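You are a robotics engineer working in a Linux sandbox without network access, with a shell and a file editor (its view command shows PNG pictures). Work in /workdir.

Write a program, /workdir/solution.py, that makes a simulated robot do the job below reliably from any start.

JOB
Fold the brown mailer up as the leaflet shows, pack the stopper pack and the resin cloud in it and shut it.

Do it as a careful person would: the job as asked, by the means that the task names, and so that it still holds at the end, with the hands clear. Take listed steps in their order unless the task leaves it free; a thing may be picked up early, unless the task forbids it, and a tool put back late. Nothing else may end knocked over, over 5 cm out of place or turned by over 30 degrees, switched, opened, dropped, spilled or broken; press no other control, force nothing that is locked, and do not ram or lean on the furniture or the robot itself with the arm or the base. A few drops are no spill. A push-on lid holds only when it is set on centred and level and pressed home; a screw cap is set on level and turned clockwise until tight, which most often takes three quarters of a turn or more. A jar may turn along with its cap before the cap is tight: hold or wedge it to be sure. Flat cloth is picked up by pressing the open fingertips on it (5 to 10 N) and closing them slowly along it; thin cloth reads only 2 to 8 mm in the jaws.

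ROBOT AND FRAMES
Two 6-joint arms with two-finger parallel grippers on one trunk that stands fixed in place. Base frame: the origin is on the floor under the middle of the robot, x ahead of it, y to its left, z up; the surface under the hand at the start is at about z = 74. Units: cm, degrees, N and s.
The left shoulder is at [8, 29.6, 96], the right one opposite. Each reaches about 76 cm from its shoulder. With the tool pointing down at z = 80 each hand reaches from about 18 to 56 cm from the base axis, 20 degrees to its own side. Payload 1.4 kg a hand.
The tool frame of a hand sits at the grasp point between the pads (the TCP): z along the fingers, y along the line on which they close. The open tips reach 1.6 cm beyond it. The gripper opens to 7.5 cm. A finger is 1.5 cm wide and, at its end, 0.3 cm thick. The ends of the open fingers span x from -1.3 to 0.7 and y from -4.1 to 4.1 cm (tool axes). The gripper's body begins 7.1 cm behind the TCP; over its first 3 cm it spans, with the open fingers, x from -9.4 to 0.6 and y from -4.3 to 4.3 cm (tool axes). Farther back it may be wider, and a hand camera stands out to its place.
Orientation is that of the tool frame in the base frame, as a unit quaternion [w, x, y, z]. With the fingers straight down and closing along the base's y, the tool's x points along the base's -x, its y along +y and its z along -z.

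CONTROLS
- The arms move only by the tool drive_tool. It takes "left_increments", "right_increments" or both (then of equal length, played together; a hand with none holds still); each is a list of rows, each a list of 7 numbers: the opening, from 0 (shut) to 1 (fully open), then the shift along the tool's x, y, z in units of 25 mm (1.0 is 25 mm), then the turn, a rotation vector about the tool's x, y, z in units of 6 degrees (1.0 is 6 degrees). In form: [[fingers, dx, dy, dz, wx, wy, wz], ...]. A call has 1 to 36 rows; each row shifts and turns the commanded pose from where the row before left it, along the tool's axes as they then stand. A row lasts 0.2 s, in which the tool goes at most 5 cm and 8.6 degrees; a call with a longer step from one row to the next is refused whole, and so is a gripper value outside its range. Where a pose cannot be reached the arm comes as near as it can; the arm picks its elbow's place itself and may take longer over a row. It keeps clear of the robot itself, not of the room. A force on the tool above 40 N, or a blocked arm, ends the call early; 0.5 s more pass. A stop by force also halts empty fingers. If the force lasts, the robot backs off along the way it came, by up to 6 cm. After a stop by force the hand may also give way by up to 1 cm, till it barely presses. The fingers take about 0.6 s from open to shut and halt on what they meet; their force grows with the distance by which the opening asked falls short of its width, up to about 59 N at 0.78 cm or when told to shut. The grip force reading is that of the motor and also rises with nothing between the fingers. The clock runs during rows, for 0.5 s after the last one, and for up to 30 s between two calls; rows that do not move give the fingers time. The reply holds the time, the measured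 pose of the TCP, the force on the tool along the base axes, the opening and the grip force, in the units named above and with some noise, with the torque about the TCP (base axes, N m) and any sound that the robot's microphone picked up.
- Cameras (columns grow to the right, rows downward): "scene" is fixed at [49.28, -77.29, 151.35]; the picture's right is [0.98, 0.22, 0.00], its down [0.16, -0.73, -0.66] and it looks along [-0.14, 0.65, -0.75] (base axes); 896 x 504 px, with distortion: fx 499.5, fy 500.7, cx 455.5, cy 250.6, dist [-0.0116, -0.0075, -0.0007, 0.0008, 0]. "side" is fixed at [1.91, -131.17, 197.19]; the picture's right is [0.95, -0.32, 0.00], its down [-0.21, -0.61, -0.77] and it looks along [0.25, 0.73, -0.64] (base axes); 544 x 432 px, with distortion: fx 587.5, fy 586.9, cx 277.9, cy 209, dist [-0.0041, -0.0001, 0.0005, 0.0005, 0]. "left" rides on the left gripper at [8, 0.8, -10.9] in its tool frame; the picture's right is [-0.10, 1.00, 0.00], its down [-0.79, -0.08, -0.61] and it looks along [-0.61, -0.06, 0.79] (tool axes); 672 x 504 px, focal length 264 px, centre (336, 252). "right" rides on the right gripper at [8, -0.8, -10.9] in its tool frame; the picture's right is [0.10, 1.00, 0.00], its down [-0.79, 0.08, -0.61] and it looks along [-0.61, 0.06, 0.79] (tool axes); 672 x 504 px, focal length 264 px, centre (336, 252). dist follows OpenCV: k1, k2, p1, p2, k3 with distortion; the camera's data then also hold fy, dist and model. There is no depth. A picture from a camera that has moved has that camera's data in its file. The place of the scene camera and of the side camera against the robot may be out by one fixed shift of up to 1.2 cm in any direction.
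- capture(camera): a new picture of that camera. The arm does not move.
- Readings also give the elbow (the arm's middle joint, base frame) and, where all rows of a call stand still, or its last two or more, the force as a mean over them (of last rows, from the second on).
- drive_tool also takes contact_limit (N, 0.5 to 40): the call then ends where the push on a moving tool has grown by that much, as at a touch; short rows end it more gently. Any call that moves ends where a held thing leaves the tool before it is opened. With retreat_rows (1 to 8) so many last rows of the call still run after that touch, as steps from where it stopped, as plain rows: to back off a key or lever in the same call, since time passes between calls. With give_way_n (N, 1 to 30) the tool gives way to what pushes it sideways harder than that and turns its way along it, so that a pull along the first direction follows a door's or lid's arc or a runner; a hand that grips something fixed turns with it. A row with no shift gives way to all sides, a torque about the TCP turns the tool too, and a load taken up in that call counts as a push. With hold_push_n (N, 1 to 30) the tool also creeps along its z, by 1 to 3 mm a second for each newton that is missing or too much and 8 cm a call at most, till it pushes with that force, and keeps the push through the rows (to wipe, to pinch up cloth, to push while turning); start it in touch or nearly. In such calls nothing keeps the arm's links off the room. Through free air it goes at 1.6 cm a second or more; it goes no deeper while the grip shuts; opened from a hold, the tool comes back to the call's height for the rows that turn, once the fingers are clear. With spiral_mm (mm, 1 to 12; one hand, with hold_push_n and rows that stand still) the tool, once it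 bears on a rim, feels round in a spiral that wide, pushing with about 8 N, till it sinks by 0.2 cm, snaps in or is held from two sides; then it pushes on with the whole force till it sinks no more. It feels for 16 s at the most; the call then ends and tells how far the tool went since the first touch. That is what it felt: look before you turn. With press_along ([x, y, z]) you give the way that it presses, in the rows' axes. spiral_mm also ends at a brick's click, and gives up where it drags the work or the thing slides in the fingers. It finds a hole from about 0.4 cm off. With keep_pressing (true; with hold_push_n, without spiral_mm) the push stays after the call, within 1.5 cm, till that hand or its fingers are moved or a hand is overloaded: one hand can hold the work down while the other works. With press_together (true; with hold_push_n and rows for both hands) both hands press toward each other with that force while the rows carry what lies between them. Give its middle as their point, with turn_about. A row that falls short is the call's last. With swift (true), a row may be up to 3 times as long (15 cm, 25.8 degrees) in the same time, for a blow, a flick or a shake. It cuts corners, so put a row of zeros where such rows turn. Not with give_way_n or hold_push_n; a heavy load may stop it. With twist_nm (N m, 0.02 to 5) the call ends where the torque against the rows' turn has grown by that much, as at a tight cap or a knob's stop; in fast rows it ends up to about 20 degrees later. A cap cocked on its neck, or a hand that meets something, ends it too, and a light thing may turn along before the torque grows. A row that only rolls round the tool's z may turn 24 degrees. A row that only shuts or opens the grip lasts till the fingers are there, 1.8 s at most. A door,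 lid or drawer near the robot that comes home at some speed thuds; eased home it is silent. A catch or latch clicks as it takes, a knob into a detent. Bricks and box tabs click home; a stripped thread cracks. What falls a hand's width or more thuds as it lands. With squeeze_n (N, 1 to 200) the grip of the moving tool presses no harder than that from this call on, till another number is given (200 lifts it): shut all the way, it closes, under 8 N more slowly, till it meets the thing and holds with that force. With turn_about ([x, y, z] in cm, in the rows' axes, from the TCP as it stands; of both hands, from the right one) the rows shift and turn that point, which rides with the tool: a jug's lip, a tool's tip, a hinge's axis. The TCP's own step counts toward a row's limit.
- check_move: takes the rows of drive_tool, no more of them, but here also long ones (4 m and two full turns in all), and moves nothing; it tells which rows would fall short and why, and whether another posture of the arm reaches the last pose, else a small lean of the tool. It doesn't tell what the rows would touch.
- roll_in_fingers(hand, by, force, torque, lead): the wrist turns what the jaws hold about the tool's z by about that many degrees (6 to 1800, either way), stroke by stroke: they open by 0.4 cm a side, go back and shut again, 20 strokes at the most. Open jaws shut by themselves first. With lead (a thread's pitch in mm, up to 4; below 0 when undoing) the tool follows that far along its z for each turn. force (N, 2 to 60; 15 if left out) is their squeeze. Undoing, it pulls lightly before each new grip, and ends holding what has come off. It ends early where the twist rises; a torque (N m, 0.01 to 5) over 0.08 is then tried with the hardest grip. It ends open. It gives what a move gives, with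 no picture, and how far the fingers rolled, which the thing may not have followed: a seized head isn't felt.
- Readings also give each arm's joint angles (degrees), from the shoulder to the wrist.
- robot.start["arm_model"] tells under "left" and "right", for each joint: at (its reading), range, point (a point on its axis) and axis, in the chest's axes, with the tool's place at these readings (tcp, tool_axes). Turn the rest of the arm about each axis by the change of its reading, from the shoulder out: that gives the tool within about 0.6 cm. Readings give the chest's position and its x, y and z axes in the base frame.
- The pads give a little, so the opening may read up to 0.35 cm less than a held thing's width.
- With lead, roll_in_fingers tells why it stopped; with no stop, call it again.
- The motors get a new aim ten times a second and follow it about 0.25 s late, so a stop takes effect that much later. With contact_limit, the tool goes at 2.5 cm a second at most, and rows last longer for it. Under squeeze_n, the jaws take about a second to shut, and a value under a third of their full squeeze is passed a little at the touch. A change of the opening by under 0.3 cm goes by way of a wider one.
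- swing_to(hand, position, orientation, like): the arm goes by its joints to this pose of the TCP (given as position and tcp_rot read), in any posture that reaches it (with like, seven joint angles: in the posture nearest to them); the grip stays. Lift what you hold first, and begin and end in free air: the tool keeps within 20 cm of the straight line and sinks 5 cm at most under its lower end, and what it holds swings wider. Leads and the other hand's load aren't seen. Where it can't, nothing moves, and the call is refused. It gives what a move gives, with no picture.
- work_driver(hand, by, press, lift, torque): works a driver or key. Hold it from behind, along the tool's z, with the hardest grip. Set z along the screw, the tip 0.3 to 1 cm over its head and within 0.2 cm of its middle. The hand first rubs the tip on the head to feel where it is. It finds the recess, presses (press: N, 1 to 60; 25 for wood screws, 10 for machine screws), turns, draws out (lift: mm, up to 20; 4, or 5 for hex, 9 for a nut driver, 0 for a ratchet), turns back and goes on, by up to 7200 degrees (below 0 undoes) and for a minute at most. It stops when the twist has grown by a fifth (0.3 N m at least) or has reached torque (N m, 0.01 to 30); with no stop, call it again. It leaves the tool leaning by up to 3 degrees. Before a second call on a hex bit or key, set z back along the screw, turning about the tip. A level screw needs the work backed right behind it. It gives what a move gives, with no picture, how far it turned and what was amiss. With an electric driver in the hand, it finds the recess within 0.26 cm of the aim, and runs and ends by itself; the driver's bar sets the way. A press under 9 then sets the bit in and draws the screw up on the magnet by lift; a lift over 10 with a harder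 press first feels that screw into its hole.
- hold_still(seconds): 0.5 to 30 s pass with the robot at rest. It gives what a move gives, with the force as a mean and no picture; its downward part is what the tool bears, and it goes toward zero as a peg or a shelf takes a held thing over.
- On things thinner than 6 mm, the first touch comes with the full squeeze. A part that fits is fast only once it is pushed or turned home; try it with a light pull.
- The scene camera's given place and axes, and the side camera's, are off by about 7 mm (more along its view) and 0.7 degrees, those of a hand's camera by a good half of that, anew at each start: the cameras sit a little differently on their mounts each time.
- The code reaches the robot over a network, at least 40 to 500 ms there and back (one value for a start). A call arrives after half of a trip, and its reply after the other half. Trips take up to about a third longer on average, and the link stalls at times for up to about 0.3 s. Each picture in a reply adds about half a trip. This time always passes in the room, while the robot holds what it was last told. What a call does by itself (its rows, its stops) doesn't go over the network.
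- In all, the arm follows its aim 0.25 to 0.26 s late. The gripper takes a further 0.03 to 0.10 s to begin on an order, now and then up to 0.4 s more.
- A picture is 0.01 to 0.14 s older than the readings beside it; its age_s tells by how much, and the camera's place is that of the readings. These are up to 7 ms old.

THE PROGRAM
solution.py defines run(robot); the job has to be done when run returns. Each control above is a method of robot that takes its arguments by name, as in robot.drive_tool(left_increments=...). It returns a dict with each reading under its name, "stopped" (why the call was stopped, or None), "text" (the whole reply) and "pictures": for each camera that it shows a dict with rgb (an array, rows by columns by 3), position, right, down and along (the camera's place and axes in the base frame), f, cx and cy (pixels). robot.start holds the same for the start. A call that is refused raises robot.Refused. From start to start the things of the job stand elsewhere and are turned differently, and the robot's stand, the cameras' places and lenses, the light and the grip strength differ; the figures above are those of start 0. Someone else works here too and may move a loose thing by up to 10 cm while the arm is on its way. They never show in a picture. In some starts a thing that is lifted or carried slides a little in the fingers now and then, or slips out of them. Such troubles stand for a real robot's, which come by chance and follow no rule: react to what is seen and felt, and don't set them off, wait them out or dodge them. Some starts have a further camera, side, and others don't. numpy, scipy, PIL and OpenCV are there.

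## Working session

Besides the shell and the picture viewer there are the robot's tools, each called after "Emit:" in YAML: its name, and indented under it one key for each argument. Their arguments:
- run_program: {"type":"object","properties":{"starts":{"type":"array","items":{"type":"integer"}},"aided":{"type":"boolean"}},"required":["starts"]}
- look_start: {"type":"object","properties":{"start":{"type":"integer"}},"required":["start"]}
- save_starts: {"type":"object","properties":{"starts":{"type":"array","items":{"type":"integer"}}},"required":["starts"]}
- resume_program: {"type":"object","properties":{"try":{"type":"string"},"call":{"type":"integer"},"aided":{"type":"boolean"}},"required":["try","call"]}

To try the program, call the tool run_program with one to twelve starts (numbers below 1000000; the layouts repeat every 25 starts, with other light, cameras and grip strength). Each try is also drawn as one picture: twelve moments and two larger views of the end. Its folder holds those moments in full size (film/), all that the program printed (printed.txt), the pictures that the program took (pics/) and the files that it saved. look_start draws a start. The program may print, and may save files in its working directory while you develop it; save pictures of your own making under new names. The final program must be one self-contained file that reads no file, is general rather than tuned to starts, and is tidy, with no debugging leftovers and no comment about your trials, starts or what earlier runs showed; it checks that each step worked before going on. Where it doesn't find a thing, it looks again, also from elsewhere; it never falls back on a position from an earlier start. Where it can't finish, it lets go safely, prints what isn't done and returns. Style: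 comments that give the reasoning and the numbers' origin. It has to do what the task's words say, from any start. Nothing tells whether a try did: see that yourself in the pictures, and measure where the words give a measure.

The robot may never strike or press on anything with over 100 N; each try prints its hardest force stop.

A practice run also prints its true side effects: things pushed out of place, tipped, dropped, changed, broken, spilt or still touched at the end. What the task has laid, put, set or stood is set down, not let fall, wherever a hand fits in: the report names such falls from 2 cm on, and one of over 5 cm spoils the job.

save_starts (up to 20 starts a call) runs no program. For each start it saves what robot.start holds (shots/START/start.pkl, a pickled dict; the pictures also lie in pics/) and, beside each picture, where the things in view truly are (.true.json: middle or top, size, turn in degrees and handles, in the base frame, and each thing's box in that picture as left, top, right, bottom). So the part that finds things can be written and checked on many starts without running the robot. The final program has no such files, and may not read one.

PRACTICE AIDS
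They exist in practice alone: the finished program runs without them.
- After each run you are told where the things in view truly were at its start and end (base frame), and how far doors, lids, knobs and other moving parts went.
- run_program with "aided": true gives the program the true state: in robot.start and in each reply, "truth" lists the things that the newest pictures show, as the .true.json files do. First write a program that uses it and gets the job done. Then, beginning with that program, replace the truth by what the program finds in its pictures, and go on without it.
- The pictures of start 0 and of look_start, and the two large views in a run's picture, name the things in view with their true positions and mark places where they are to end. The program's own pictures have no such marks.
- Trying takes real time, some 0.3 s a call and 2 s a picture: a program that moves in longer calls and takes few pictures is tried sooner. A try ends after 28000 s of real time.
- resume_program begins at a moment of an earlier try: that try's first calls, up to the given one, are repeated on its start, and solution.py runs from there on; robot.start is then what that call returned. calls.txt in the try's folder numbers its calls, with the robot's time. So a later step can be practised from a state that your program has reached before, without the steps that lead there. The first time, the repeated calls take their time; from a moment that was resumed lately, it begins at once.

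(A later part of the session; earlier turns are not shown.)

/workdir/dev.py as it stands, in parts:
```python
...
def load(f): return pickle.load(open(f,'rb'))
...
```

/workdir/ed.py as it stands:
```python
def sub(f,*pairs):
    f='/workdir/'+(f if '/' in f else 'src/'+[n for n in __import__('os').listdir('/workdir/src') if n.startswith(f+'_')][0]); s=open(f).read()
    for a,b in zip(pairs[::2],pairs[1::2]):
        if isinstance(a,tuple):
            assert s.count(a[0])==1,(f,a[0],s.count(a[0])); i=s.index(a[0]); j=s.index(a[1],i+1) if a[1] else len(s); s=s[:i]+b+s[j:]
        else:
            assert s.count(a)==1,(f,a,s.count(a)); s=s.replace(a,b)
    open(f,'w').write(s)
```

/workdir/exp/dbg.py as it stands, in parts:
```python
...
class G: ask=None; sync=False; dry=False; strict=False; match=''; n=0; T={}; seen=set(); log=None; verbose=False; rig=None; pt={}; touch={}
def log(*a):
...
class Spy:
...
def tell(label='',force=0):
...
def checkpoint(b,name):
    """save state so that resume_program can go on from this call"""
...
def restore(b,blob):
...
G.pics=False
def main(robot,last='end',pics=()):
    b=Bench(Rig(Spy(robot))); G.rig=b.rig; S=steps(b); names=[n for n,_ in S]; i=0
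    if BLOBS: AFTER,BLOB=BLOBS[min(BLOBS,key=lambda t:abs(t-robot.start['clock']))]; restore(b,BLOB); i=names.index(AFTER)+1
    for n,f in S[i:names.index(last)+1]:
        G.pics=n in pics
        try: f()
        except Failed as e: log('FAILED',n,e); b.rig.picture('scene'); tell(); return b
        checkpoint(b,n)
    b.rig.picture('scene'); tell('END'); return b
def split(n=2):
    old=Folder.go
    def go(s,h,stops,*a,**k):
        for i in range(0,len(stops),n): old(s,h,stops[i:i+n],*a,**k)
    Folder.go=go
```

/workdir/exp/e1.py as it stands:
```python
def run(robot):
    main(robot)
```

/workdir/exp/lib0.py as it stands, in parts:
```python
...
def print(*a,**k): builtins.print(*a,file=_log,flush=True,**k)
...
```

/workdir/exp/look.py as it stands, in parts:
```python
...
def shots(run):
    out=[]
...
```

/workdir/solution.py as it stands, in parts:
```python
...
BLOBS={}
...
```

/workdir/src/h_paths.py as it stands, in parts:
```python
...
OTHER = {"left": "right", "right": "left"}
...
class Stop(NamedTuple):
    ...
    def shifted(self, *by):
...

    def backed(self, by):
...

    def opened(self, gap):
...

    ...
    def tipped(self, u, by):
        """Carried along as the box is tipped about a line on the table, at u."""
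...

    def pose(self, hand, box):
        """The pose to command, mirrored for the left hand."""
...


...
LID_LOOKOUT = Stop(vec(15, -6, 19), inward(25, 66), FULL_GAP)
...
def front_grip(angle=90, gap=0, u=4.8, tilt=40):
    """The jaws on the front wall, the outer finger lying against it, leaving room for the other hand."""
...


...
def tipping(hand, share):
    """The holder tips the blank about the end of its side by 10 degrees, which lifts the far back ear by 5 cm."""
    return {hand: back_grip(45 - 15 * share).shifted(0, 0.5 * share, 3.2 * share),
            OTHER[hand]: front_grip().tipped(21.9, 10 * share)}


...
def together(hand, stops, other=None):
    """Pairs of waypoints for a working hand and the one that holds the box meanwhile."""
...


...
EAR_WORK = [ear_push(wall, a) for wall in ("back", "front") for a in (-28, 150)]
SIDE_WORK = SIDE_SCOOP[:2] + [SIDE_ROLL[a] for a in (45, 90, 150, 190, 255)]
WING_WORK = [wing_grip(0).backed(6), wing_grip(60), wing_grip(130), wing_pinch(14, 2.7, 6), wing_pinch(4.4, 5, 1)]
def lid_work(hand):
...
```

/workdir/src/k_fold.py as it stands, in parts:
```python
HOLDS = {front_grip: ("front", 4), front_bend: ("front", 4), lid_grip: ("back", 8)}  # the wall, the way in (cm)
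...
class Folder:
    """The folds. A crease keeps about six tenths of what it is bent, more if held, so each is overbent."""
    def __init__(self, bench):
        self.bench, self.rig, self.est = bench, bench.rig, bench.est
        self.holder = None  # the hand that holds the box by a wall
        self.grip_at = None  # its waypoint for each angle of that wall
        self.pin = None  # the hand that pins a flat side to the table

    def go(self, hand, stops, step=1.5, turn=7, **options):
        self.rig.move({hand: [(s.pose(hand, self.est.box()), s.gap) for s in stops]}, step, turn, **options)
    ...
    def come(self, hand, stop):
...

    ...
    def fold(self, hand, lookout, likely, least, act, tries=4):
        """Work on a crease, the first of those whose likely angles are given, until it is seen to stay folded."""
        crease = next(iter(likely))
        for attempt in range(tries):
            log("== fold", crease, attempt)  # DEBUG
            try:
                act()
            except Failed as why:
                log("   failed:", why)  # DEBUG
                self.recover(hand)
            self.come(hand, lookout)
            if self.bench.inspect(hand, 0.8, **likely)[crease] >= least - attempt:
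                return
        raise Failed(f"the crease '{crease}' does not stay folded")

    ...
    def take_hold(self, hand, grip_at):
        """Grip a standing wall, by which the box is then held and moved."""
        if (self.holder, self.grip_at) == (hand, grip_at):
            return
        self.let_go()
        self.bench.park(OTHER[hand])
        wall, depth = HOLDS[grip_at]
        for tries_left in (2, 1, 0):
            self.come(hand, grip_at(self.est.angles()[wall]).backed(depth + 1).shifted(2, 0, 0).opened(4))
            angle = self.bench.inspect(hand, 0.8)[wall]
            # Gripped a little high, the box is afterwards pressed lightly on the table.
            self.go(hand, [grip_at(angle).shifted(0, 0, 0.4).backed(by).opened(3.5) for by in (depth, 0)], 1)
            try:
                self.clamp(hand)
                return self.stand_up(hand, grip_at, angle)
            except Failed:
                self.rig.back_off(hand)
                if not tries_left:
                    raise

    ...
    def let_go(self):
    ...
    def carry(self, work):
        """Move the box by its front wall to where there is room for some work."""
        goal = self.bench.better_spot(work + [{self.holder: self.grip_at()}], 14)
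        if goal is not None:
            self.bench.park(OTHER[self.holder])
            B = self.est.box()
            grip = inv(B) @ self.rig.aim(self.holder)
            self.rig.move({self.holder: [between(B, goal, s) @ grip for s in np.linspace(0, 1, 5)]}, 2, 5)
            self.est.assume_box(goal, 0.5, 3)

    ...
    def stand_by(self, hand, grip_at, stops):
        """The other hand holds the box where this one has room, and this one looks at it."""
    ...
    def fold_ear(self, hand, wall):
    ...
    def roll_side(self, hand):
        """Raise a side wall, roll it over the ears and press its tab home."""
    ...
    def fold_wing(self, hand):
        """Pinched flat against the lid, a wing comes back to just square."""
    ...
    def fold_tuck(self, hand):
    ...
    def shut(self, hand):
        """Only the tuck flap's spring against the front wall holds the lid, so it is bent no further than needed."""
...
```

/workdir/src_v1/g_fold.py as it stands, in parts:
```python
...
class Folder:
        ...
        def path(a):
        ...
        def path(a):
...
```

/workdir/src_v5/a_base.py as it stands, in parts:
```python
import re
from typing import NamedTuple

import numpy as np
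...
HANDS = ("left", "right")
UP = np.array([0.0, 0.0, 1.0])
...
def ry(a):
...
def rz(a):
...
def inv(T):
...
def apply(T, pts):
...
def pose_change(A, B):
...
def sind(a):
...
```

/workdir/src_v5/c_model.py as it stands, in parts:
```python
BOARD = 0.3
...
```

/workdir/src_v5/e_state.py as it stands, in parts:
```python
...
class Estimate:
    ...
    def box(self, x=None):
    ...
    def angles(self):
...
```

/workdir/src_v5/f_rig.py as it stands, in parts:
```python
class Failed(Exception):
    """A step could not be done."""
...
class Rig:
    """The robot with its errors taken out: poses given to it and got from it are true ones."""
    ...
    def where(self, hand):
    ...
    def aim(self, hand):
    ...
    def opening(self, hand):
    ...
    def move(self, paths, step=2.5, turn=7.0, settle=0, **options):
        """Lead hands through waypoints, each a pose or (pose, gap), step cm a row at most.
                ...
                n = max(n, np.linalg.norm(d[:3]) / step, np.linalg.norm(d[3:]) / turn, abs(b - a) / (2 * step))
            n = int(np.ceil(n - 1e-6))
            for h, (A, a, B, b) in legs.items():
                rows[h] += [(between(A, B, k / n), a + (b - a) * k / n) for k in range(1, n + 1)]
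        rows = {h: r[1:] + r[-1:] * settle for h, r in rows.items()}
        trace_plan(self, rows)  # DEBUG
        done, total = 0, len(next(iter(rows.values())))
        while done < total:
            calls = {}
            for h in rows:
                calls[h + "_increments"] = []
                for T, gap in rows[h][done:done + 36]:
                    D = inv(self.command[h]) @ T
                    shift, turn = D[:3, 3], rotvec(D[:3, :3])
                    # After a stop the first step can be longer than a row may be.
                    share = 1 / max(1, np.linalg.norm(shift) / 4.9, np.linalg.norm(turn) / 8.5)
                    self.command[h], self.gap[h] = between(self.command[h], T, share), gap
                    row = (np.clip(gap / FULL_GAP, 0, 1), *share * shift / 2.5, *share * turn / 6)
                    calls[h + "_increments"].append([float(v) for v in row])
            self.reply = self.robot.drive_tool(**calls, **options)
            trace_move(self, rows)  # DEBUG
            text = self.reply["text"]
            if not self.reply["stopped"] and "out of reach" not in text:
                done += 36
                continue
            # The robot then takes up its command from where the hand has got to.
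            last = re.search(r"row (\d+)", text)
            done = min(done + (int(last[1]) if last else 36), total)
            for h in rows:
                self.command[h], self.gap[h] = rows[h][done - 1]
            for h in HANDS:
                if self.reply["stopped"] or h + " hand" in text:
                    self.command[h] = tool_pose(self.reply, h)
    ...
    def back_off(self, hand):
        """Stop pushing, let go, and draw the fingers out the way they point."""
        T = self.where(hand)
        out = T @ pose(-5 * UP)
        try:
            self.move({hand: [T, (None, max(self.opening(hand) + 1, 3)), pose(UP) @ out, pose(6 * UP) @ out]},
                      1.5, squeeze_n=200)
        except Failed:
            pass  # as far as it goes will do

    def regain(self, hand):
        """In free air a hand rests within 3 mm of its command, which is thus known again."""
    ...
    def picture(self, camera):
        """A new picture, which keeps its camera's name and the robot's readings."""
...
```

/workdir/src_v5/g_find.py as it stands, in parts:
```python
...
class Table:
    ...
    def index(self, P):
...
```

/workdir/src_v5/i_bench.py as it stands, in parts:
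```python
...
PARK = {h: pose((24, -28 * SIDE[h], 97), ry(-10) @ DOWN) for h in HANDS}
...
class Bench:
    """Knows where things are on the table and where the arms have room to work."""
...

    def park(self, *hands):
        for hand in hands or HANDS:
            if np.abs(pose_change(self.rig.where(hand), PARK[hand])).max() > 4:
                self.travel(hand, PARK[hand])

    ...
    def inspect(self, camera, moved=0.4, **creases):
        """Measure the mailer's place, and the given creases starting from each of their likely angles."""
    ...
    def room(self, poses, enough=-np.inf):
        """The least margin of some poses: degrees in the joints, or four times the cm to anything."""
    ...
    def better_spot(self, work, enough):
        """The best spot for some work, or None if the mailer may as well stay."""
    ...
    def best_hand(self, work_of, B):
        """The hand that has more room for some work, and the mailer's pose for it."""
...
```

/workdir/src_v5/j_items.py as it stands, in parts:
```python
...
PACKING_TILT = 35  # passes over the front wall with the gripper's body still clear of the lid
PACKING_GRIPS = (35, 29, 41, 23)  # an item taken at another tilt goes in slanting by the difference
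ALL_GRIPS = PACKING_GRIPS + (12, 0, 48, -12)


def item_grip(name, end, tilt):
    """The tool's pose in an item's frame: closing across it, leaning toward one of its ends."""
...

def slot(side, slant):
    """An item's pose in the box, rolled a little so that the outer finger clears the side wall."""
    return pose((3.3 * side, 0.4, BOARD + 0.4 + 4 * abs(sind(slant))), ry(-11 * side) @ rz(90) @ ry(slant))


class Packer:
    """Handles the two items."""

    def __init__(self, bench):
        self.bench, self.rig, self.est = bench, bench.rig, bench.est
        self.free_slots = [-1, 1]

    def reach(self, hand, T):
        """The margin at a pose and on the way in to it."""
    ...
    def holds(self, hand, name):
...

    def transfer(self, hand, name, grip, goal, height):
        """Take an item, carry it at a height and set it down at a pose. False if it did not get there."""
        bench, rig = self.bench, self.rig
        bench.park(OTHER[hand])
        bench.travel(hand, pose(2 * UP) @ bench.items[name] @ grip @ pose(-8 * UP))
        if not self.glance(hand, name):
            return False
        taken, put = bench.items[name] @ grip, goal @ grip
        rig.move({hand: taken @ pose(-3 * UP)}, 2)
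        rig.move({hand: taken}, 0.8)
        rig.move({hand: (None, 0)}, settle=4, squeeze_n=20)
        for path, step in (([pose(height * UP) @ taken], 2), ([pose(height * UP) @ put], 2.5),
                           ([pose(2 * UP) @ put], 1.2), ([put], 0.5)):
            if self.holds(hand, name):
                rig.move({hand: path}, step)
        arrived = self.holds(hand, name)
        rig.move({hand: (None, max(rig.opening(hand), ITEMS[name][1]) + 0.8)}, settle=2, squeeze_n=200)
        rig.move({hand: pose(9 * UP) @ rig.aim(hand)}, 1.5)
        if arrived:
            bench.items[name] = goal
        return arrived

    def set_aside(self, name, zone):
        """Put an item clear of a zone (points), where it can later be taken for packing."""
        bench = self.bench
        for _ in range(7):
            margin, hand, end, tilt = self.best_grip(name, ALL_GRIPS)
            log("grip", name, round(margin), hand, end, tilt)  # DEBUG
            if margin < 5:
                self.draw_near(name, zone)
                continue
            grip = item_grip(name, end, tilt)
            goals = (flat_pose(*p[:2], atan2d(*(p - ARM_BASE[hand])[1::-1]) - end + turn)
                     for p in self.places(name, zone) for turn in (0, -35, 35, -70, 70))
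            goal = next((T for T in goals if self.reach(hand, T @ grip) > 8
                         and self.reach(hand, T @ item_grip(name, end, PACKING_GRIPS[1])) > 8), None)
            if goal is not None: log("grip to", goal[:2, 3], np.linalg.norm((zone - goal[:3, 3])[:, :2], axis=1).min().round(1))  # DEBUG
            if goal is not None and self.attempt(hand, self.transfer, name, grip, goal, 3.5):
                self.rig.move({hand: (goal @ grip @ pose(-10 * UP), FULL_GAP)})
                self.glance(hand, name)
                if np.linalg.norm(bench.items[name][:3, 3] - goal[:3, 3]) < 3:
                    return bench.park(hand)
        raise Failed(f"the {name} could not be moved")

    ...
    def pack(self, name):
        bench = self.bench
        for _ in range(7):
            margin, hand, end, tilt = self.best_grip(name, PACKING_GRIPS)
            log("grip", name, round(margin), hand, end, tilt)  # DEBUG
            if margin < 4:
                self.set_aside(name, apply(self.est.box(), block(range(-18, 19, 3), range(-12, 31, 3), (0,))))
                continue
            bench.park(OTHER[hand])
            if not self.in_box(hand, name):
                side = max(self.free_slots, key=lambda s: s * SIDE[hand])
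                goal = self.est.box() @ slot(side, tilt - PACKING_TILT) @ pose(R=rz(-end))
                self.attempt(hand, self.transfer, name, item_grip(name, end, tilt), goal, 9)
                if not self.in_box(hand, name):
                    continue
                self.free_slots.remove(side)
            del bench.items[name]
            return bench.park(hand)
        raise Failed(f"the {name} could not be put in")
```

Emit:
resume_program:
  try: "075_start0"
  call: 121
  aided: true

```text
start 0: the program ran to its end; ended at 356 s after 19 calls; force stops 0; side effects: mailer front is still touched; mailer left back ear is still touched; picture: runs/076_start0/film.png
truly, at the start (base frame, cm): brown mailer middle [44.7, 9.5, 74.1], turned -96.0 degrees; stopper pack middle [35.6, -30.9, 75.0], turned 92.0 degrees; brown mailer inside top [45.1, 9.5, 74.3], turned -96.0 degrees; resin cloud middle [40.2, 46.5, 74.9], turned -17.0 degrees; brown mailer right front ear middle [35.5, -0.4, 74.1], turned to -0.0 degrees (shut 90.0, open 0.0); brown mailer left front ear middle [37.7, 21.0, 74.1], turned to -0.0 degrees (shut 90.0, open 0.0); brown mailer right wall top middle [43.2, -5.9, 74.1], turned to -0.0 degrees (shut 90.0, open 0.0); brown mailer right outer wall middle [43.5, -2.4, 74.1], turned to -0.0 degrees (shut 90.0, open 0.0); brown mailer right inner wall middle [42.9, -9.3, 74.1], turned to -0.0 degrees (shut 90.0, open 0.0); brown mailer front wall middle [36.5, 10.3, 74.1], turned to 0.0 degrees (shut 90.0, open 0.0); brown mailer left outer wall middle [45.9, 21.5, 74.1], turned to -0.0 degrees (shut 90.0, open 0.0); brown mailer left wall top middle [46.3, 24.9, 74.1], turned to -0.0 degrees (shut 90.0, open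 0.0); brown mailer left inner wall middle [46.6, 28.3, 74.1], turned to -0.0 degrees (shut 90.0, open 0.0); brown mailer right back ear middle [51.8, -2.0, 74.1], turned to 0.0 degrees (shut 90.0, open 0.0); brown mailer left back ear middle [53.9, 19.4, 74.1], turned to 0.0 degrees (shut 90.0, open 0.0); brown mailer back wall middle [53.0, 8.7, 74.1], turned to -0.0 degrees (shut 90.0, open 0.0)
truly, at the end (base frame, cm): brown mailer middle [45.1, 5.8, 76.8], turned -58.0 degrees; stopper pack middle [35.6, -30.9, 75.0], turned 92.0 degrees; brown mailer inside top [45.5, 6.0, 76.9], turned -58.0 degrees; resin cloud middle [34.7, 43.7, 74.9], turned -8.0 degrees; brown mailer left back ear middle [46.3, 19.2, 77.8], turned to -3.7 degrees (shut 90.0, open 0.0); brown mailer right front ear middle [46.7, -6.4, 78.5], turned to -1.2 degrees (shut 90.0, open 0.0); brown mailer front wall middle [41.1, 2.6, 80.2], turned to 87.3 degrees (shut 90.0, open 0.0); brown mailer left lid wing middle [53.7, 23.0, 77.5], turned to 0.6 degrees (shut 90.0, open 0.0); brown mailer left outer wall middle [38.8, 15.8, 78.6], turned to 0.0 degrees (shut 90.0, open 0.0); brown mailer left wall top middle [37.0, 18.8, 79.1], turned to -0.3 degrees (shut 90.0, open 0.0); brown mailer right outer wall middle [51.4, -4.3, 75.2], turned to 2.8 degrees (shut 90.0, open 0.0); brown mailer left inner wall middle [35.2, 21.6, 79.6], turned to 0.2 degrees (shut 90.0, open 0.0); brown mailer right wall top middle [53.3, -7.2, 74.8], turned to 1.0 degrees (shut 90.0, open 0.0); brown mailer back wall middle [52.1, 10.2, 76.4], turned to -0.0 degrees (shut 90.0, open 0.0); brown mailer left front ear middle [35.4, 11.6, 81.7], turned to -1.2 degrees (shut 90.0, open 0.0); brown mailer right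 inner wall middle [55.1, -10.1, 74.6], turned to 0.8 degrees (shut 90.0, open 0.0)
truly, parts that move: brown mailer right front ear turns from 90 (shut) to 0 (open) degrees: -0 at the start, -8.9 to 0.2 on the way, -1.2 at the end; brown mailer left front ear turns from 90 (shut) to 0 (open) degrees: -0 at the start, -8.9 to 0.1 on the way, -1.2 at the end; brown mailer right wall top turns from 90 (shut) to 0 (open) degrees: -0 at the start, -0.2 to 1 on the way, 1 at the end; brown mailer right outer wall turns from 90 (shut) to 0 (open) degrees: -0 at the start, -1 to 2.8 on the way, 2.8 at the end; brown mailer right inner wall turns from 90 (shut) to 0 (open) degrees: -0 at the start, -0 to 0.8 on the way, 0.8 at the end; brown mailer front wall turns from 90 (shut) to 0 (open) degrees: 0 at the start, 0 to 140.8 on the way, 87.3 at the end; brown mailer left outer wall turns from 90 (shut) to 0 (open) degrees: -0 at the start, -0.1 to 0.9 on the way, 0 at the end; brown mailer left wall top turns from 90 (shut) to 0 (open) degrees: -0 at the start, -0.6 to -0 on the way, -0.3 at the end
```

```bash
cd /workdir; ls runs/076_start0/p*; ./mont v/a.jpg 3 520 runs/076_start0/p13[3789]*.jpg runs/076_start0/p14*.jpg; ./lw 76 | tail -6
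```

```text
runs/076_start0/p124_right.jpg
runs/076_start0/p125_right.jpg
runs/076_start0/p127_right.jpg
runs/076_start0/p130_right.jpg
runs/076_start0/p132_left.jpg
runs/076_start0/p133_left.jpg
runs/076_start0/p135_right.jpg
runs/076_start0/p137_left.jpg
runs/076_start0/p138_left.jpg
runs/076_start0/p139_right.jpg
runs/076_start0/p140_scene.jpg
runs/076_start0/printed.txt

runs/076_start0/pics:
149_left.json
149_left.png
153_right.json
153_right.png
154_right.json
154_right.png
156_right.json
156_right.png
159_right.json
159_right.png
162_left.json
162_left.png
163_left.json
163_left.png
165_right.json
165_right.png
167_left.json
167_left.png
168_left.json
168_left.png
169_right.json
169_right.png
170_scene.json
170_scene.png
spot [44 6 -58] -> [44 6 -60] 18 14
131 l [14.7 9.8 9.4] [-0.1 0.1 0 ] F [-1 2 0] g 6.0
133 44.2 6.1 -58 err -0.8 -0.5 0 m 266/267
134 r [5.8 -5.2 7.2] [0.4 -0.2 -0.1] F [-3 -6 0] g 0.2 z=76.9 tilt=9 front=88
136 l [10.6 8.3 6.1] [-0.1 0 0.4] F [1 3 0] g 6.0 backEL=-4
```

View /workdir/v/a.jpg

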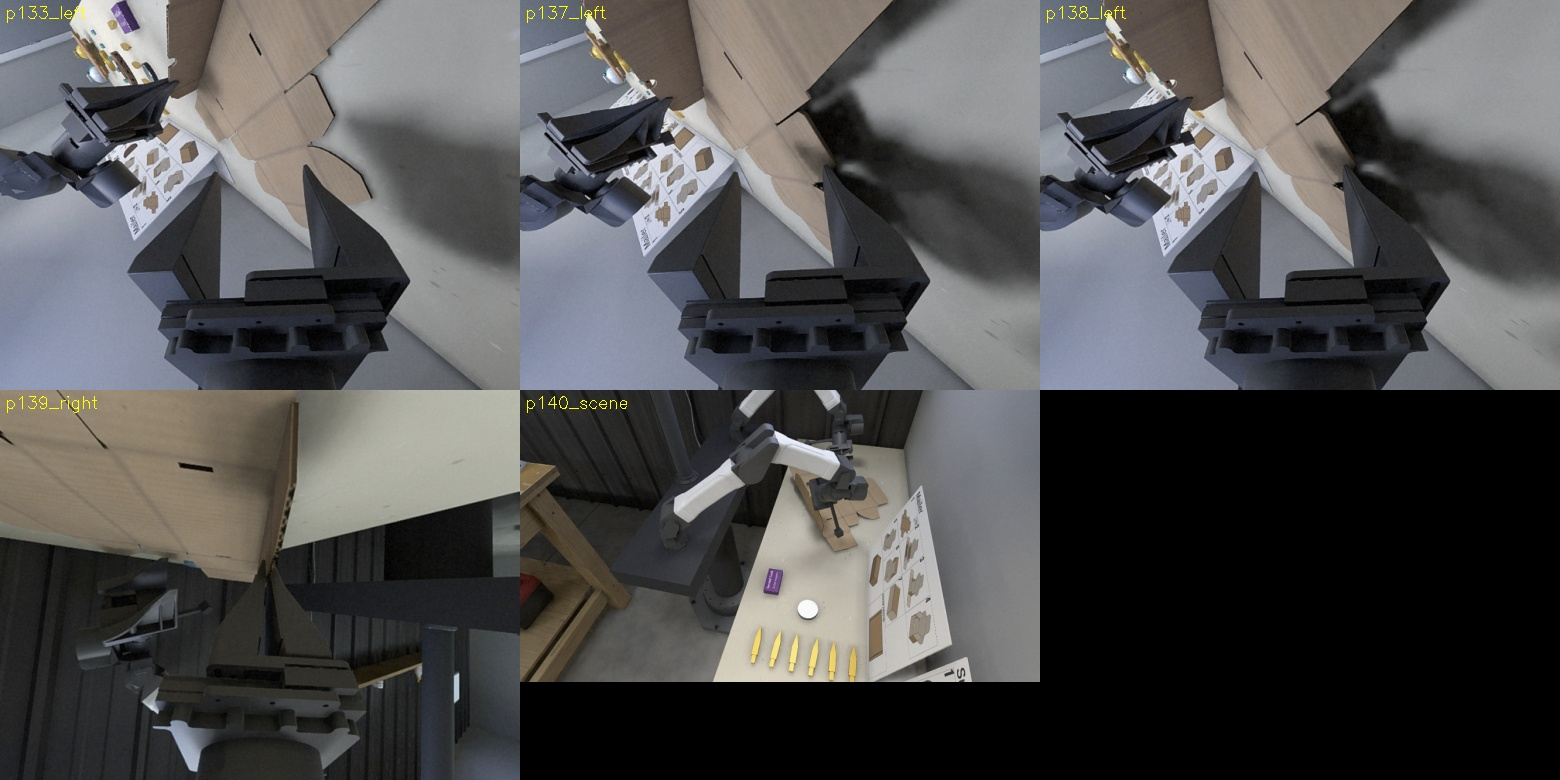

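```bash
cd /workdir; python3 - <<'E'
from ed import sub
sub('h','OTHER[hand]: front_grip().tipped(21.9, 10 * share)}','OTHER[hand]: front_grip(90 - 4 * share).tipped(21.9, 10 * share).shifted(0, 0, 1.1 * share)}',
'"""The holder tips the blank about the end of its side by 10 degrees, which lifts the far back ear by 5 cm."""','"""The holder lifts the blank by 4 cm and tips it. Its back sags, which leaves the far ear 5 to 7 cm high."""')
E
./lw 75/6 sideR | head -22; ./lw 75/10 sideR | head -50; ls runs/075_start10/p2[4-9]* runs/075_start10/p3* | xargs -n1 basename | tr '\n' ' '
```

```text
#### 075_start6
@sideR 204 t=557
206 l [8.7 -5.8 8.9] [-0.1 0 -0.1] F [-3 4 -1] g 4.5
grip stopper pack 19 right 0 29
211 48.3 6.2 -80 err -0.7 0.1 1 m 205/217
in box stopper pack 0.0
214 item stopper pack [39.8 -27.6] 0.04 err [0.25 0.55] 1
route right 14 9
225 48.1 6.3 -80 err -0.8 -0.1 1 m 200/208
in box stopper pack 29.097961
grip resin cloud 13 left 180 23
229 48.0 6.3 -80 err -0.9 -0.1 1 m 200/213
in box resin cloud 0.0
232 item resin cloud [50.8 38.9] 0.09 err [-1.37 1.25] 1
239 >>row 5 l held thing left the tool; the commanded pose is now the measured one
244 fit left 77 220 [0.6 -0.3 0 0 0.1 3.5] x=49.1 y=-0.8 z=74.1 yaw=-85 tilt=0 back=88 backEL=90 front=90 frontEL=89 innerL=89 outerL=90 topL=91 topR=79 wingL=-8
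247 48.8 0.0 -83 err -0.8 -0.2 2 topL:79~5(91) innerL:99~4(89) m 176/213
in box resin cloud 0.0
grip resin cloud 13 left 180 23
250 48.7 0.0 -84 err -0.9 -0.3 1 topL:78~4(91) innerL:99~4(89) m 193/223
in box resin cloud 0.0

#### 075_start10
@sideR 241 t=718
243 l [8.7 -5.8 8.9] [-0.3 0.1 -0.1] F [-3 3 -1] g 4.5
grip stopper pack 28 right 180 35
248 46.1 -1.7 -82 err 1.4 0.3 -1 backER:83~1(90) m 219/228
in box stopper pack 0.0
251 item stopper pack [59.4 -38.1] 0.06 err [-1.54 -1.86] -1
262 fit right 45 213 [-1.9 -0 0 0 0.1 -1.8] x=42.3 y=11.4 z=74.1 yaw=-73 tilt=0 back=89 backER=89 front=89 frontER=89 innerR=96 outerR=90 topL=79 topR=83
265 42.8 10.1 -75 err 1.4 0.1 -2 m 160/173
in box stopper pack 0.0
grip stopper pack 38 right 180 35
268 43.2 10.8 -76 err 0.8 0.6 -3 m 172/223
in box stopper pack 0.0
271 item stopper pack [48.3 -4.9] 0.01 err [0.35 -1.13] -1
273 43.0 10.9 -75 err 0.7 0.6 -2 m 177/219
in box stopper pack 0.0
grip stopper pack 45 right 180 35
276 43.0 10.9 -75 err 0.7 0.6 -2 m 185/219
in box stopper pack 0.0
279 item stopper pack [48.2 -5 ] 0.01 err [0.28 -1.22] -2
290 43.3 10.6 -74 err 0.9 0.6 -2 m 187/220
in box stopper pack 28.980896
grip resin cloud 20 left 0 35
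294 43.0 10.5 -74 err 0.9 0.2 -2 m 197/215
in box resin cloud 0.0
297 item resin cloud [54 34.5] 0.08 err [0.73 -1.15] -2
308 fit left 21 223 [-0.6 0.2 -0 -0 0 -0.6] y=-7.7 z=79.3 yaw=-22 tilt=84 back=84 backEL=89 frontEL=89 innerL=86 lid=34 outerL=90 topL=93 topR=93 wingL=-6
311 fit scene 139 302 [-0.9 1.9 -0.1 -0 0 1.4]
311 fit left 46 190 [2.9 -0.3 -0 -0.2 0 3.3]
FAILED pack the mailer does not look as expected

p241_right.jpg p248_right.jpg p249_right.jpg p251_right.jpg p262_right.jpg p263_scene.jpg p264_left.jpg p265_right.jpg p266_right.jpg p268_right.jpg p269_right.jpg p271_right.jpg p273_right.jpg p274_right.jpg p276_right.jpg p277_right.jpg p279_right.jpg p290_right.jpg p291_right.jpg p294_left.jpg p295_left.jpg p297_left.jpg p308_left.jpg p309_scene.jpg p310_left.jpg p311_right.jpg p312_scene.jpg 
```

```bash
cd /workdir; cat > items <<'E'
#!/usr/bin/env python3
# items run: where the items truly lie in the box frame, whenever that changes
import sys,glob,pickle,numpy as np
for d in sorted(glob.glob(f'/workdir/runs/{int(sys.argv[1]):03d}_*'),key=lambda d:int(d.split('start')[1])):
    f=open(d+'/shots.pkl','rb'); last={}; o=''
    while 1:
        try: s=pickle.load(f)
        except EOFError: break
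        T=s['truth']; m=T.get('brown mailer')
        for n in ('stopper pack','resin cloud'):
            if m and n in T:
                a=np.radians(m['yaw']); p=np.subtract(T[n]['centre'],m['centre'])[:2]@[[np.cos(a),-np.sin(a)],[np.sin(a),np.cos(a)]]
                if abs(p[0])<9 and abs(p[1])<6 and np.abs(p-last.get(n,99)).max()>.35:
                    last[n]=p; o+=f" {s['n']}:{n[0]}({p[0]:.1f},{p[1]:.1f},{T[n]['centre'][2]-74:.1f},{(T[n]['yaw']-m['yaw'])%180-90:.0f})"
    print(d.split('start')[1],o)
E
chmod +x items; ./items 75; ./lw 75/8 sideR pack; ./lw 75/7 clear front | head -30; grep -h -B2 -A2 route runs/075_start[148]/log.txt | cut -c1-110
```

```text
0 
1  254:s(3.6,0.5,1.3,1) 272:r(-3.2,0.6,1.2,-2) 303:r(-3.3,0.1,1.2,-1)
4  249:s(3.4,0.4,1.3,0) 267:r(-3.1,1.0,1.2,-1) 323:s(3.4,0.1,1.3,-2) 323:r(-3.2,0.6,1.2,-2)
5 
6  225:s(3.2,0.6,1.3,1)
7  276:s(2.9,0.4,1.3,2) 294:r(-3.5,0.3,1.2,-1)
8  245:s(3.3,0.6,1.3,1) 263:r(-4.3,-0.1,1.2,6) 292:r(-4.6,-0.7,1.2,8) 320:s(3.2,0.3,1.3,1)
10  290:s(2.2,0.2,1.3,-1)

#### 075_start8
@sideR 225 t=625
227 l [8.7 -5.8 8.9] [-0.3 -0.2 0.2] F [-3 4 -2] g 4.5
grip stopper pack 16 right 180 29
231 46.1 -1.9 -90 err 0.7 0.4 -1 frontER:97~1(90) m 219/234
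in box stopper pack 0.0
234 item stopper pack [34.8 -32.9] 0.04 err [-0.41 -0.23] -1
245 46.0 -1.7 -90 err 0.5 0.3 -1 frontER:97~1(90) m 212/226
in box stopper pack 28.782227
grip resin cloud 28 left 180 35
249 46.2 -1.8 -89 err 0.5 0.5 -0 m 207/216
in box resin cloud 0.0
252 item resin cloud [53.5 33.7] 0.09 err [0.15 -0.5 ] -3
263 46.5 -3.0 -94 err 0.4 0.5 -0 m 213/223
in box resin cloud 21.822449
@pack 265 t=714


#### 075_start7
@clear 49 t=101
spot [39 3 -116] -> [46 4 -45] 18 -15
spot [39 3 -116] -> [44 2 -125] 9 -3
== fold front 0
== fold front 0
spot [39 3 -116] -> [46 4 -45] 18 -15
slide [-16 0 0.2] [5 0 0.2]
52 39.3 3.3 -116 err -0.7 0.4 1 m 234/242
59 41.1 3.3 -95 err -0.6 0.8 1 m 258/259
spot [41 3 -95] -> [46 4 -45] 18 -12
slide [-16 0 0.2] [5 -8 0.2]
63 40.9 3.3 -95 err -0.6 0.7 1 m 241/249
71 44.5 2.7 -58 err -0.1 1.1 1 m 260/266
spot [45 3 -58] -> [46 4 -45] 18 8
73 l [6 -4.4 6.2] [0 -0.1 0 ] F [5 -1 1] g 7.5
74 44.4 2.6 -58 err 0.0 1.0 1 m 159/160
75 l [6 -4.4 1.4] [0.1 -0.1 0.1] F [3 0 3] g 7.5
76 44.3 2.5 -58 err 0.1 0.8 1 m 116/117
77 l [6 -4.4 1 ] [0.1 -0.1 0 ] F [3 0 1] g 7.5
79 l [6 -8.1 0.2] [0.5 -0.2 -0.4] F [0 -3 15] g 6.3
80 l [6 -8.1 0.2] [0.5 -0.2 -0.3] F [-4 -2 16] g 6.3
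81 >>row 8 l force on the tool passed its limit at 40 N (the readings are from after the stop); the commanded pose is now the measured one
failed: a move ended early: stopped in row 8 (left hand): the force on the tool passed its limit at 40 N (the readings are from after the stop); the commanded pose is now
84 l [8 -6 8] [0 0.2 0 ] F [2 0 -1] g 7.5
85 44.1 2.4 -58 err 0.1 0.9 1 front:13~2(14) m 260/266
== fold front 1
spot [44 2 -58] -> [46 4 -45] 18 9
86 l [6 -4.3 6.2] [-0.2 0 0.1] F [7 -1 1] g 7.5
CHECKPOINT earsL call 187 clock 484.7
   . 189 r [ 8.7 -5.8  8.9] off [ 0.1 -0.  -0.3] F [-4  3 -2] g 4.5
   route right 390 11
   . 191 r [16.6  8.1 14.8] off [ 0.4 -0.1 -0.2] F [ 1 -7  0] g 4.1
192 STATE 44.5 8.3 -95 err -0.0 0.9 -0 m 184/186
--
CHECKPOINT earsL call 181 clock 499.9
   . 183 r [ 8.7 -5.8  8.9] off [ 0.  -0.3 -0.3] F [-3  4 -1] g 4.5
   route right 110 21
   . 185 r [16.6  8.8 14.7] off [ 0.1 -0.3 -0. ] F [2 9 0] g 4.0
186 STATE 44.5 1.7 -90 err 0.4 0.2 -0 m 187/188
--
CHECKPOINT earsL call 179 clock 500.9
   . 181 r [ 8.7 -5.8  8.9] off [-0.1 -0.2 -0.1] F [-2  4 -1] g 4.5
   route right 42 26
   . 183 r [16.6  8.7 14.7] off [ 0.1 -0.1  0. ] F [-1 -7  1] g 4.0
184 STATE 46.6 1.5 -91 err 0.8 0.4 -0 m 182/184
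```

```bash
cd /workdir; sed -n '/^def spot_item/,/^class Table/p' src/g_find.py; grep -n -A8 'def coloured' src/d_fit.py; grep -n ITEMS src/[a-g]*.py | head -3; grep -h -i -E "slip|moved by|someone|shifted" runs/0[4-7]*/printed.txt runs/0[4-7]*/log.txt | sort | uniq -c | head; ./lw 75/8 survey clear | tail -12
```

```text
def spot_item(view, name):
    """An item's pose on the table (x along its length) and how well its size fits, or None."""
    length, width, height = ITEMS[name]
    mask = cv2.morphologyEx(view.coloured(name).astype(np.uint8), cv2.MORPH_OPEN, np.ones((3, 3)))
    mask = cv2.morphologyEx(mask, cv2.MORPH_CLOSE, np.ones((7, 7)))
    found = []
    for contour in cv2.findContours(mask, cv2.RETR_EXTERNAL, cv2.CHAIN_APPROX_NONE)[0]:
        if cv2.contourArea(contour) < 60 or view.shows(contour[:, 0]).mean() < 0.9:
            continue
        # The outline takes in the sides too; the footprint is what it covers at both top and bottom.
        hull = cv2.convexHull(contour)[:, 0]
        area, foot = cv2.intersectConvexConvex(
            *(cv2.convexHull(view.pic.on_plane(hull, TABLE_Z + z).astype(np.float32)) for z in (0.1, height)))
        if area < 10:
            continue
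        foot = foot[:, 0].astype(float)
        yaw = min(range(180), key=lambda a: np.ptp(foot @ (-sind(a), cosd(a))))
        local = foot @ rz(yaw)[:2, :2]
        middle = rz(yaw)[:2, :2] @ (local.min(0) + local.max(0)) / 2
        misfit = np.abs(np.log(np.ptp(local, axis=0) / (length, width))).max()
        if misfit < 0.3 and min(np.linalg.norm(middle - ARM_BASE[h][:2]) for h in HANDS) < 80:
            found.append((flat_pose(*middle, yaw), misfit))
    return min(found, key=lambda f: f[1], default=None)


def widened(mask, size):
    return cv2.dilate(mask.astype(np.uint8), np.ones((size, size))) > 0


def signed_distance(mask):
    """Cells to the nearest marked one, below zero within the marked ones."""
    outside, within = (cv2.distanceTransform(m.astype(np.uint8), cv2.DIST_L2, 5) for m in (~mask, mask))
    return np.minimum(outside, 99) - within


class Table:
125:    def coloured(self, kind):
126-        """Where the picture has the colour of the table, the card or one of the items."""
127-        red, yellow, light = chroma(self.pic.rgb, 1.5 if kind in ("table", "card") else 0.8)
128-        red, yellow, light = red - self.tint[0], yellow - self.tint[1], light - np.percentile(light, 90)
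129-        if kind == "table":
130-            return (np.abs(red) < 0.055) & (yellow > -0.055) & (yellow < 0.16) & (light > -0.9)
131-        if kind == "card":
132-            return (red > 0.055) & (red < 0.3) & (np.abs(yellow - red) < 0.1) & (light > -1.3)
133-        if kind == "resin cloud":
src/g_find.py:3:ITEMS = {"stopper pack": vec(8.0, 4.5, 2.0), "resin cloud": vec(8.2, 4.8, 1.8)}  # length, width, height
src/g_find.py:43:    length, width, height = ITEMS[name]
spot [46 4 -65] -> [48 0 -75] 18 6
spot [46 4 -65] -> [46 4 -75] 18 -2
grip resin cloud 28 left 180 35
grip to [54 34] 9.2
37 item resin cloud [45.6 32.3] 0.08 err [0.69 -0.08] -1
42 >>row 2 l held thing left the tool; the commanded pose is now the measured one
grip resin cloud 25 left 180 35
grip to [54 34] 9.2
48 item resin cloud [45.9 32.1] 0.06 err [0.64 -0.04] -1
59 item resin cloud [54.1 34 ] 0.05 err [0.77 -0.22] -1
@clear 60 t=109
```

```bash
cd /workdir; python3 - <<'E'
from ed import sub
sub('j','''    def transfer(self, hand, name, grip, goal, height):
        """Take an item, carry it at a height and set it down at a pose. False if it did not get there."""''',
'''    def transfer(self, hand, name, grip, way):
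        """Take an item and carry it by way of some poses, setting it down at the last. False if it did not get there."""''',
'''        taken, put = bench.items[name] @ grip, goal @ grip
''','''        taken = bench.items[name] @ grip
''',
'''        for path, step in (([pose(height * UP) @ taken], 2), ([pose(height * UP) @ put], 2.5),
                           ([pose(2 * UP) @ put], 1.2), ([put], 0.5)):
            if self.holds(hand, name):
                rig.move({hand: path}, step)
''','''        for T in [pose(CARRY_HEIGHT * UP) @ bench.items[name]] + way:
            if self.holds(hand, name):
                length = np.linalg.norm(pose_change(rig.aim(hand), T @ grip)[:3])
                rig.move({hand: T @ grip}, np.clip(length / 5, 0.5, 2.5))
''','bench.items[name] = goal\n        return arrived','bench.items[name] = way[-1]\n        return arrived',
'self.attempt(hand, self.transfer, name, grip, goal, 3.5)','self.attempt(hand, self.transfer, name, grip, [pose(CARRY_HEIGHT * UP) @ goal, goal])',
'''                goal = self.est.box() @ slot(side, tilt - PACKING_TILT) @ pose(R=rz(-end))
                self.attempt(hand, self.transfer, name, item_grip(name, end, tilt), goal, 9)
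''','''                B = self.est.box()
                way = way_in(apply(inv(B), bench.items[name][:3, 3]), side, tilt - PACKING_TILT)
                self.attempt(hand, self.transfer, name, item_grip(name, end, tilt), [B @ T @ pose(R=rz(-end)) for T in way])
''',
('def slot(side, slant):','class Packer'),'''def way_in(start, side, slant):
    """An item's poses on its way from a point to one side of the box (box frame).

    It stays low until it is in front of the wings, is rolled a little so that the outer finger clears
    the side wall, and is at last put against the back wall, which leaves the tuck flap its room."""
    u, z = 3.3 * side, BOARD + 0.4 + 4 * abs(sind(slant))
    near = (np.copysign(19, start[0]), -3) if abs(start[0]) > 13 or start[1] > 0 else start[:2]
    points = [(*near, CARRY_HEIGHT + 0.5), (*near, z + 8.5), (u, -0.6, z + 8.5), (u, 0.1, z + 6.8), (u, 0.3, z + 1), (u, 1.2, z)]
    return [pose(p, ry(-11 * side) @ rz(90) @ ry(slant)) for p in points]


''','ALL_GRIPS = PACKING_GRIPS + (12, 0, 48, -12)\n','ALL_GRIPS = PACKING_GRIPS + (12, 0, 48, -12)\nCARRY_HEIGHT = 3.5  # clears the other item\n')
sub('f','''            calls = {}
            for h in rows:''','''            calls, before = {}, (dict(self.command), dict(self.gap))
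            for h in rows:''',
'''            self.reply = self.robot.drive_tool(**calls, **options)
''','''            try:
                self.reply = self.robot.drive_tool(**calls, **options)
            except self.robot.Refused as why:
                self.command, self.gap = before
                raise Failed(f"a move was refused: {why}") from None
''')
sub('k','''        self.let_go()
        self.bench.park(OTHER[hand])
        wall, depth = HOLDS[grip_at]
        for tries_left in (2, 1, 0):
            self.come(hand, grip_at(self.est.angles()[wall]).backed(depth + 1).shifted(2, 0, 0).opened(4))
''','''        wall, depth = HOLDS[grip_at]
        approach = grip_at(self.est.angles()[wall]).backed(depth + 1).shifted(2, 0, 0).opened(4)
        self.carry(together(hand, [grip_at(), approach]))
        self.let_go()
        self.bench.park(OTHER[hand])
        for tries_left in (2, 1, 0):
            self.come(hand, approach)
''',
'''        """Move the box by its front wall to where there is room for some work."""
        goal = self.bench.better_spot(work + [{self.holder: self.grip_at()}], 14)
''','''        """If a hand holds the box, it moves it to where there is room for some work."""
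        goal = self.holder and self.bench.better_spot(work + [{self.holder: self.grip_at()}], 14)
''',
'''        self.pin = None  # the hand that pins a flat side to the table
''','''        self.pin = None  # the hand that pins a flat side to the table
        self.finished = set()
''',
'''        for attempt in range(tries):
            log("== fold"''','''        if (crease, least) in self.finished:
            return
        for attempt in range(tries):
            log("== fold"''',
'''>= least - attempt:
                return
''','''>= least - attempt:
                return self.finished.add((crease, least))
''')
E
sed -n '/^def way_in/,/def __init__/p' src/j_items.py | tail -8
cat > src/l_run.py <<'E'


class Job:
    """The leaflet's steps."""

    def __init__(self, robot):
        self.bench = Bench(Rig(robot))
        self.folder, self.packer = Folder(self.bench), Packer(self.bench)

    def steps(self):
        # Until one side is latched the walls are free to lean, so the first is rolled while the lid holds the back one.
        return [("finding the mailer and the items", self.bench.survey),
                ("moving the items out of the way", self.packer.clear_away),
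                ("the front wall", self.folder.raise_front),
                ("the back wall", self.folder.raise_back),
                ("the right ears", lambda: self.ears("right")),
                ("the left ears", lambda: self.ears("left")),
                ("the left side wall", lambda: self.side("left", lid_grip)),
                ("the right side wall", lambda: self.side("right", front_grip)),
                ("packing the items", self.pack),
                ("the lid's wings", self.wings),
                ("the tuck flap and the lid", self.lid),
                ("taking the hands away", self.bench.park)]

    def ears(self, hand):
        self.folder.stand_by(hand, front_grip, EAR_WORK)
        self.folder.fold_ear(hand, "back")
        self.folder.fold_ear(hand, "front")

    def side(self, hand, grip_at):
        self.folder.stand_by(hand, grip_at, SIDE_WORK)
        self.folder.roll_side(hand)

    def pack(self):
        self.folder.let_go()
        self.bench.park()
        for name in list(self.bench.items):
            self.packer.pack(name)

    def wings(self):
        for hand in HANDS:
            self.folder.stand_by(hand, front_grip, WING_WORK)
            self.folder.fold_wing(hand)

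    def lid(self):
        bench, folder = self.bench, self.folder
        hand = bench.best_hand(lid_work, bench.est.box())[0]
        folder.carry(lid_work(hand))
        folder.let_go()
        bench.park(OTHER[hand])
        folder.come(hand, LID_LOOKOUT)
        bench.inspect(hand)
        folder.fold_tuck(hand)
        folder.shut(hand)

    def withdraw(self):
        """Let go of everything and take the hands away, as far as that can be done."""
        rig = self.bench.rig
        self.folder.holder = self.folder.pin = None
        if self.bench.table is None:
            return  # nothing has been touched yet
        for hand in HANDS:
            if not self.bench.parked(hand):
                rig.back_off(hand)
        for hand in HANDS:
            with suppress(Failed):
                self.bench.park(hand)


def run(robot):
    job = Job(robot)
    steps, failures = job.steps(), 0
    while steps:
        name, step = steps[0]
        try:
            step()
            steps, failures = steps[1:], 0
        except Failed as why:
            job.withdraw()
            failures += 1
            if failures == 3:
                print(f"Gave up at {name}: {why}. Not done: {', '.join(name for name, _ in steps)}.")
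                return
    print("The mailer is folded, packed and shut.")
E
python3 - <<'E'
import sys; sys.path.insert(0,'/workdir')
from ed import sub
sub('a','import re\n','import re\nfrom contextlib import suppress\n')
sub('f','''        try:
            self.move({hand: [T, (None, max(self.opening(hand) + 1, 3)), pose(UP) @ out, pose(6 * UP) @ out]},
                      1.5, squeeze_n=200)
        except Failed:
            pass  # as far as it goes will do
''','''        with suppress(Failed):  # as far as it goes will do
            self.move({hand: [T, (None, max(self.opening(hand) + 1, 3)), pose(UP) @ out, pose(6 * UP) @ out]},
                      1.5, squeeze_n=200)
''')
sub('i','''    def park(self, *hands):
        for hand in hands or HANDS:
            if np.abs(pose_change(self.rig.where(hand), PARK[hand])).max() > 4:
''','''    def parked(self, hand):
        return np.abs(pose_change(self.rig.where(hand), PARK[hand])).max() < 4

    def park(self, *hands):
        for hand in hands or HANDS:
            if not self.parked(hand):
''')
sub('/workdir/exp/dbg.py',('def main(','def split('),'''NAMES_='survey clear front back earsR earsL sideL sideR pack wings lid end'.split()
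def main(robot,last='end',pics=(),again=1):
    j=Job(Spy(robot)); b=j.bench; G.rig,G.folder,G.packer=b.rig,j.folder,j.packer; names=NAMES_; S=[(n,f) for n,(_,f) in zip(names,j.steps())]; i=0
    if BLOBS: AFTER,BLOB=BLOBS[min(BLOBS,key=lambda t:abs(t-robot.start['clock']))]; restore(b,BLOB); i=names.index(AFTER)+1
    for n,f in S[i:names.index(last)+1]:
        G.pics=n in pics
        for k in range(again+1):
            try: f(); break
            except Failed as e: log('FAILED',n,e); b.rig.picture('scene'); tell(); j.withdraw()
        else: return b
        checkpoint(b,n)
    b.rig.picture('scene'); tell('END'); return b
''')
E
cat ed.py; ./mk exp/e1.py; tail -12 exp/dbg.py | head -5; cat drys; cat dry | head -30
```

```text
    points = [(*near, CARRY_HEIGHT + 0.5), (*near, z + 8.5), (u, -0.6, z + 8.5), (u, 0.1, z + 6.8), (u, 0.3, z + 1), (u, 1.2, z)]
    return [pose(p, ry(-11 * side) @ rz(90) @ ry(slant)) for p in points]


class Packer:
    """Handles the two items."""

    def __init__(self, bench):
def sub(f,*pairs):
    f='/workdir/'+(f if '/' in f else 'src/'+[n for n in __import__('os').listdir('/workdir/src') if n.startswith(f+'_')][0]); s=open(f).read()
    for a,b in zip(pairs[::2],pairs[1::2]):
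        if isinstance(a,tuple):
            assert s.count(a[0])==1,(f,a[0],s.count(a[0])); i=s.index(a[0]); j=s.index(a[1],i+1) if a[1] else len(s); s=s[:i]+b+s[j:]
        else:
            assert s.count(a)==1,(f,a,s.count(a)); s=s.replace(a,b)
    open(f,'w').write(s)
    if BLOBS: AFTER,BLOB=BLOBS[min(BLOBS,key=lambda t:abs(t-robot.start['clock']))]; restore(b,BLOB); i=names.index(AFTER)+1
    for n,f in S[i:names.index(last)+1]:
        G.pics=n in pics
        try: f()
        except Failed as e: log('FAILED',n,e); b.rig.picture('scene'); tell(); return b
#!/bin/bash
export OMP_NUM_THREADS=1; cd /workdir; for s in "$@"; do echo $s; done | xargs -P2 -I{} sh -c './dry {} 2>&1 | grep -v "^ *[~^]*$" | tail -4 | cut -c1-900'
#!/usr/bin/env python3
# kinematic dry run of solution.py on saved starts with perfect perception: dry start [v]
import os,sys,pickle,json,glob,time,numpy as np
n=sys.argv[1]; os.makedirs(f'/tmp/dry{n}',exist_ok=True); os.chdir(f'/tmp/dry{n}'); ns={}; exec(compile(open('/workdir/solution.py').read(),'solution.py','exec'),ns); ns['BLOB']=None; globals().update(ns)
st=pickle.load(open(f'/workdir/shots/{n}/start.pkl','rb')); TR={}
for f in glob.glob(f'/workdir/shots/{n}/pics/*.true.json'):
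    T=json.load(open(f)); TR.update({t['name']:t for t in (T if isinstance(T,list) else T['things'])})
class Fake:
    Refused=RuntimeError
    def __init__(s): s.T=dict(PARK); s.g=dict.fromkeys(HANDS,7.5); s.t=0; s.start=s.reply()
    def reply(s):
        r={'stopped':None,'text':'clock click','clock':s.t}
        for h in HANDS:
            x,y,z,w=Rotation.from_matrix(s.T[h][:3,:3]).as_quat()
            r.update({h+'_position':s.T[h][:3,3].copy(),h+'_tcp_rot':[w,x,y,z],h+'_force':[0,0,0],h+'_wrist_torque':[0,0,0],h+'_finger_gap':max(s.g[h],.25),h+'_grip_force':0})
        return r
    def drive_tool(s,**k):
        for h in HANDS:
            for row in k.get(h+'_increments',[]):
                row=np.array(row); s.g[h]=row[0]*7.5; s.T[h]=s.T[h]@pose(row[1:4]*2.5,from_rotvec(row[4:]*6))
        s.t+=.7+.2*max(len(k.get(h+'_increments',[])) for h in HANDS)
        return s.reply()
    def hold_still(s,seconds): s.t+=seconds; return s.reply()
def survey(b):
    P=[Picture(c,st['pictures'][c],st) for c in ('scene',*HANDS)]; b.rig.tints={p.camera:table_tint([p]) for p in P}
    fp=lambda k: flat_pose(*TR[k]['centre'][:2],TR[k]['yaw'])
    b.est.assume_box(fp('brown mailer'),.1,.1); b.items={k:fp(k) for k in ITEMS}
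    b.table=Table([b.rig.view(p) for p in P],np.vstack([apply(b.est.box(),surface_points({})),b.item_points()])); trace_survey(b,P)
def inspect(b,camera,moved=0,**creases):
    for k,a in creases.items(): b.est.assume(k,a[0],1)Traceback (most recent call last):
  File "<stdin>", line 23, in <module>
  File "/workdir/ed.py", line 2, in sub
    f='/workdir/'+(f if '/' in f else 'src/'+[n for n in __import__('os').listdir('/workdir/src') if n.startswith(f+'_')][0]); s=open(f).read()
                                                                                                                                 ~~~~^^^
FileNotFoundError: [Errno 2] No such file or directory: '/workdir//workdir/exp/dbg.py'
```

```bash
cd /workdir; grep -c "def parked" src/i_bench.py; grep -c NAMES_ exp/dbg.py; grep -q NAMES_ exp/dbg.py || python3 - <<'E'
from ed import sub
sub('exp/dbg.py',('def main(','def split('),'''NAMES_='survey clear front back earsR earsL sideL sideR pack wings lid end'.split()
def main(robot,last='end',pics=(),again=1):
    j=Job(Spy(robot)); b=j.bench; G.rig,G.folder,G.packer=b.rig,j.folder,j.packer; names=NAMES_; S=[(n,f) for n,(_,f) in zip(names,j.steps())]; i=0
    if BLOBS: AFTER,BLOB=BLOBS[min(BLOBS,key=lambda t:abs(t-robot.start['clock']))]; restore(b,BLOB); i=names.index(AFTER)+1
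    for n,f in S[i:names.index(last)+1]:
        G.pics=n in pics
        for k in range(again+1):
            try: f(); break
            except Failed as e: log('FAILED',n,e); b.rig.picture('scene'); tell(); j.withdraw()
        else: return b
        checkpoint(b,n)
    b.rig.picture('scene'); tell('END'); return b
''')
E
./mk exp/e1.py; time ./drys 6 10
```

```text
1
0
6 [1400s cpu58] @survey spot[ 44 -2 -120]:6 grip stopper pack 51 right 180 35 grip to [ 42. -30.] 10.9 @clear spot[ 44 -2 -120]:6 failed: the crease 'front' does not stay folded FAILED front the crease 'front' does not stay folded spot[ 44 -6 -120]:8 failed: the crease 'front' does not stay folded FAILED front the crease 'front' does not stay folded
10 [1447s cpu61] @survey spot[ 46 -6 -125]:7 grip stopper pack 44 right 0 35 grip to [ 52. -36.] 10.1 grip resin cloud 24 left 180 35 grip to [54. 34.] 10.0 @clear spot[ 46 -6 -125]:7 failed: the crease 'front' does not stay folded FAILED front the crease 'front' does not stay folded spot[ 46 -6 -125]:7 failed: the crease 'front' does not stay folded FAILED front the crease 'front' does not stay folded
real	1m34.030s
user	1m50.679s
sys	0m9.629s
```

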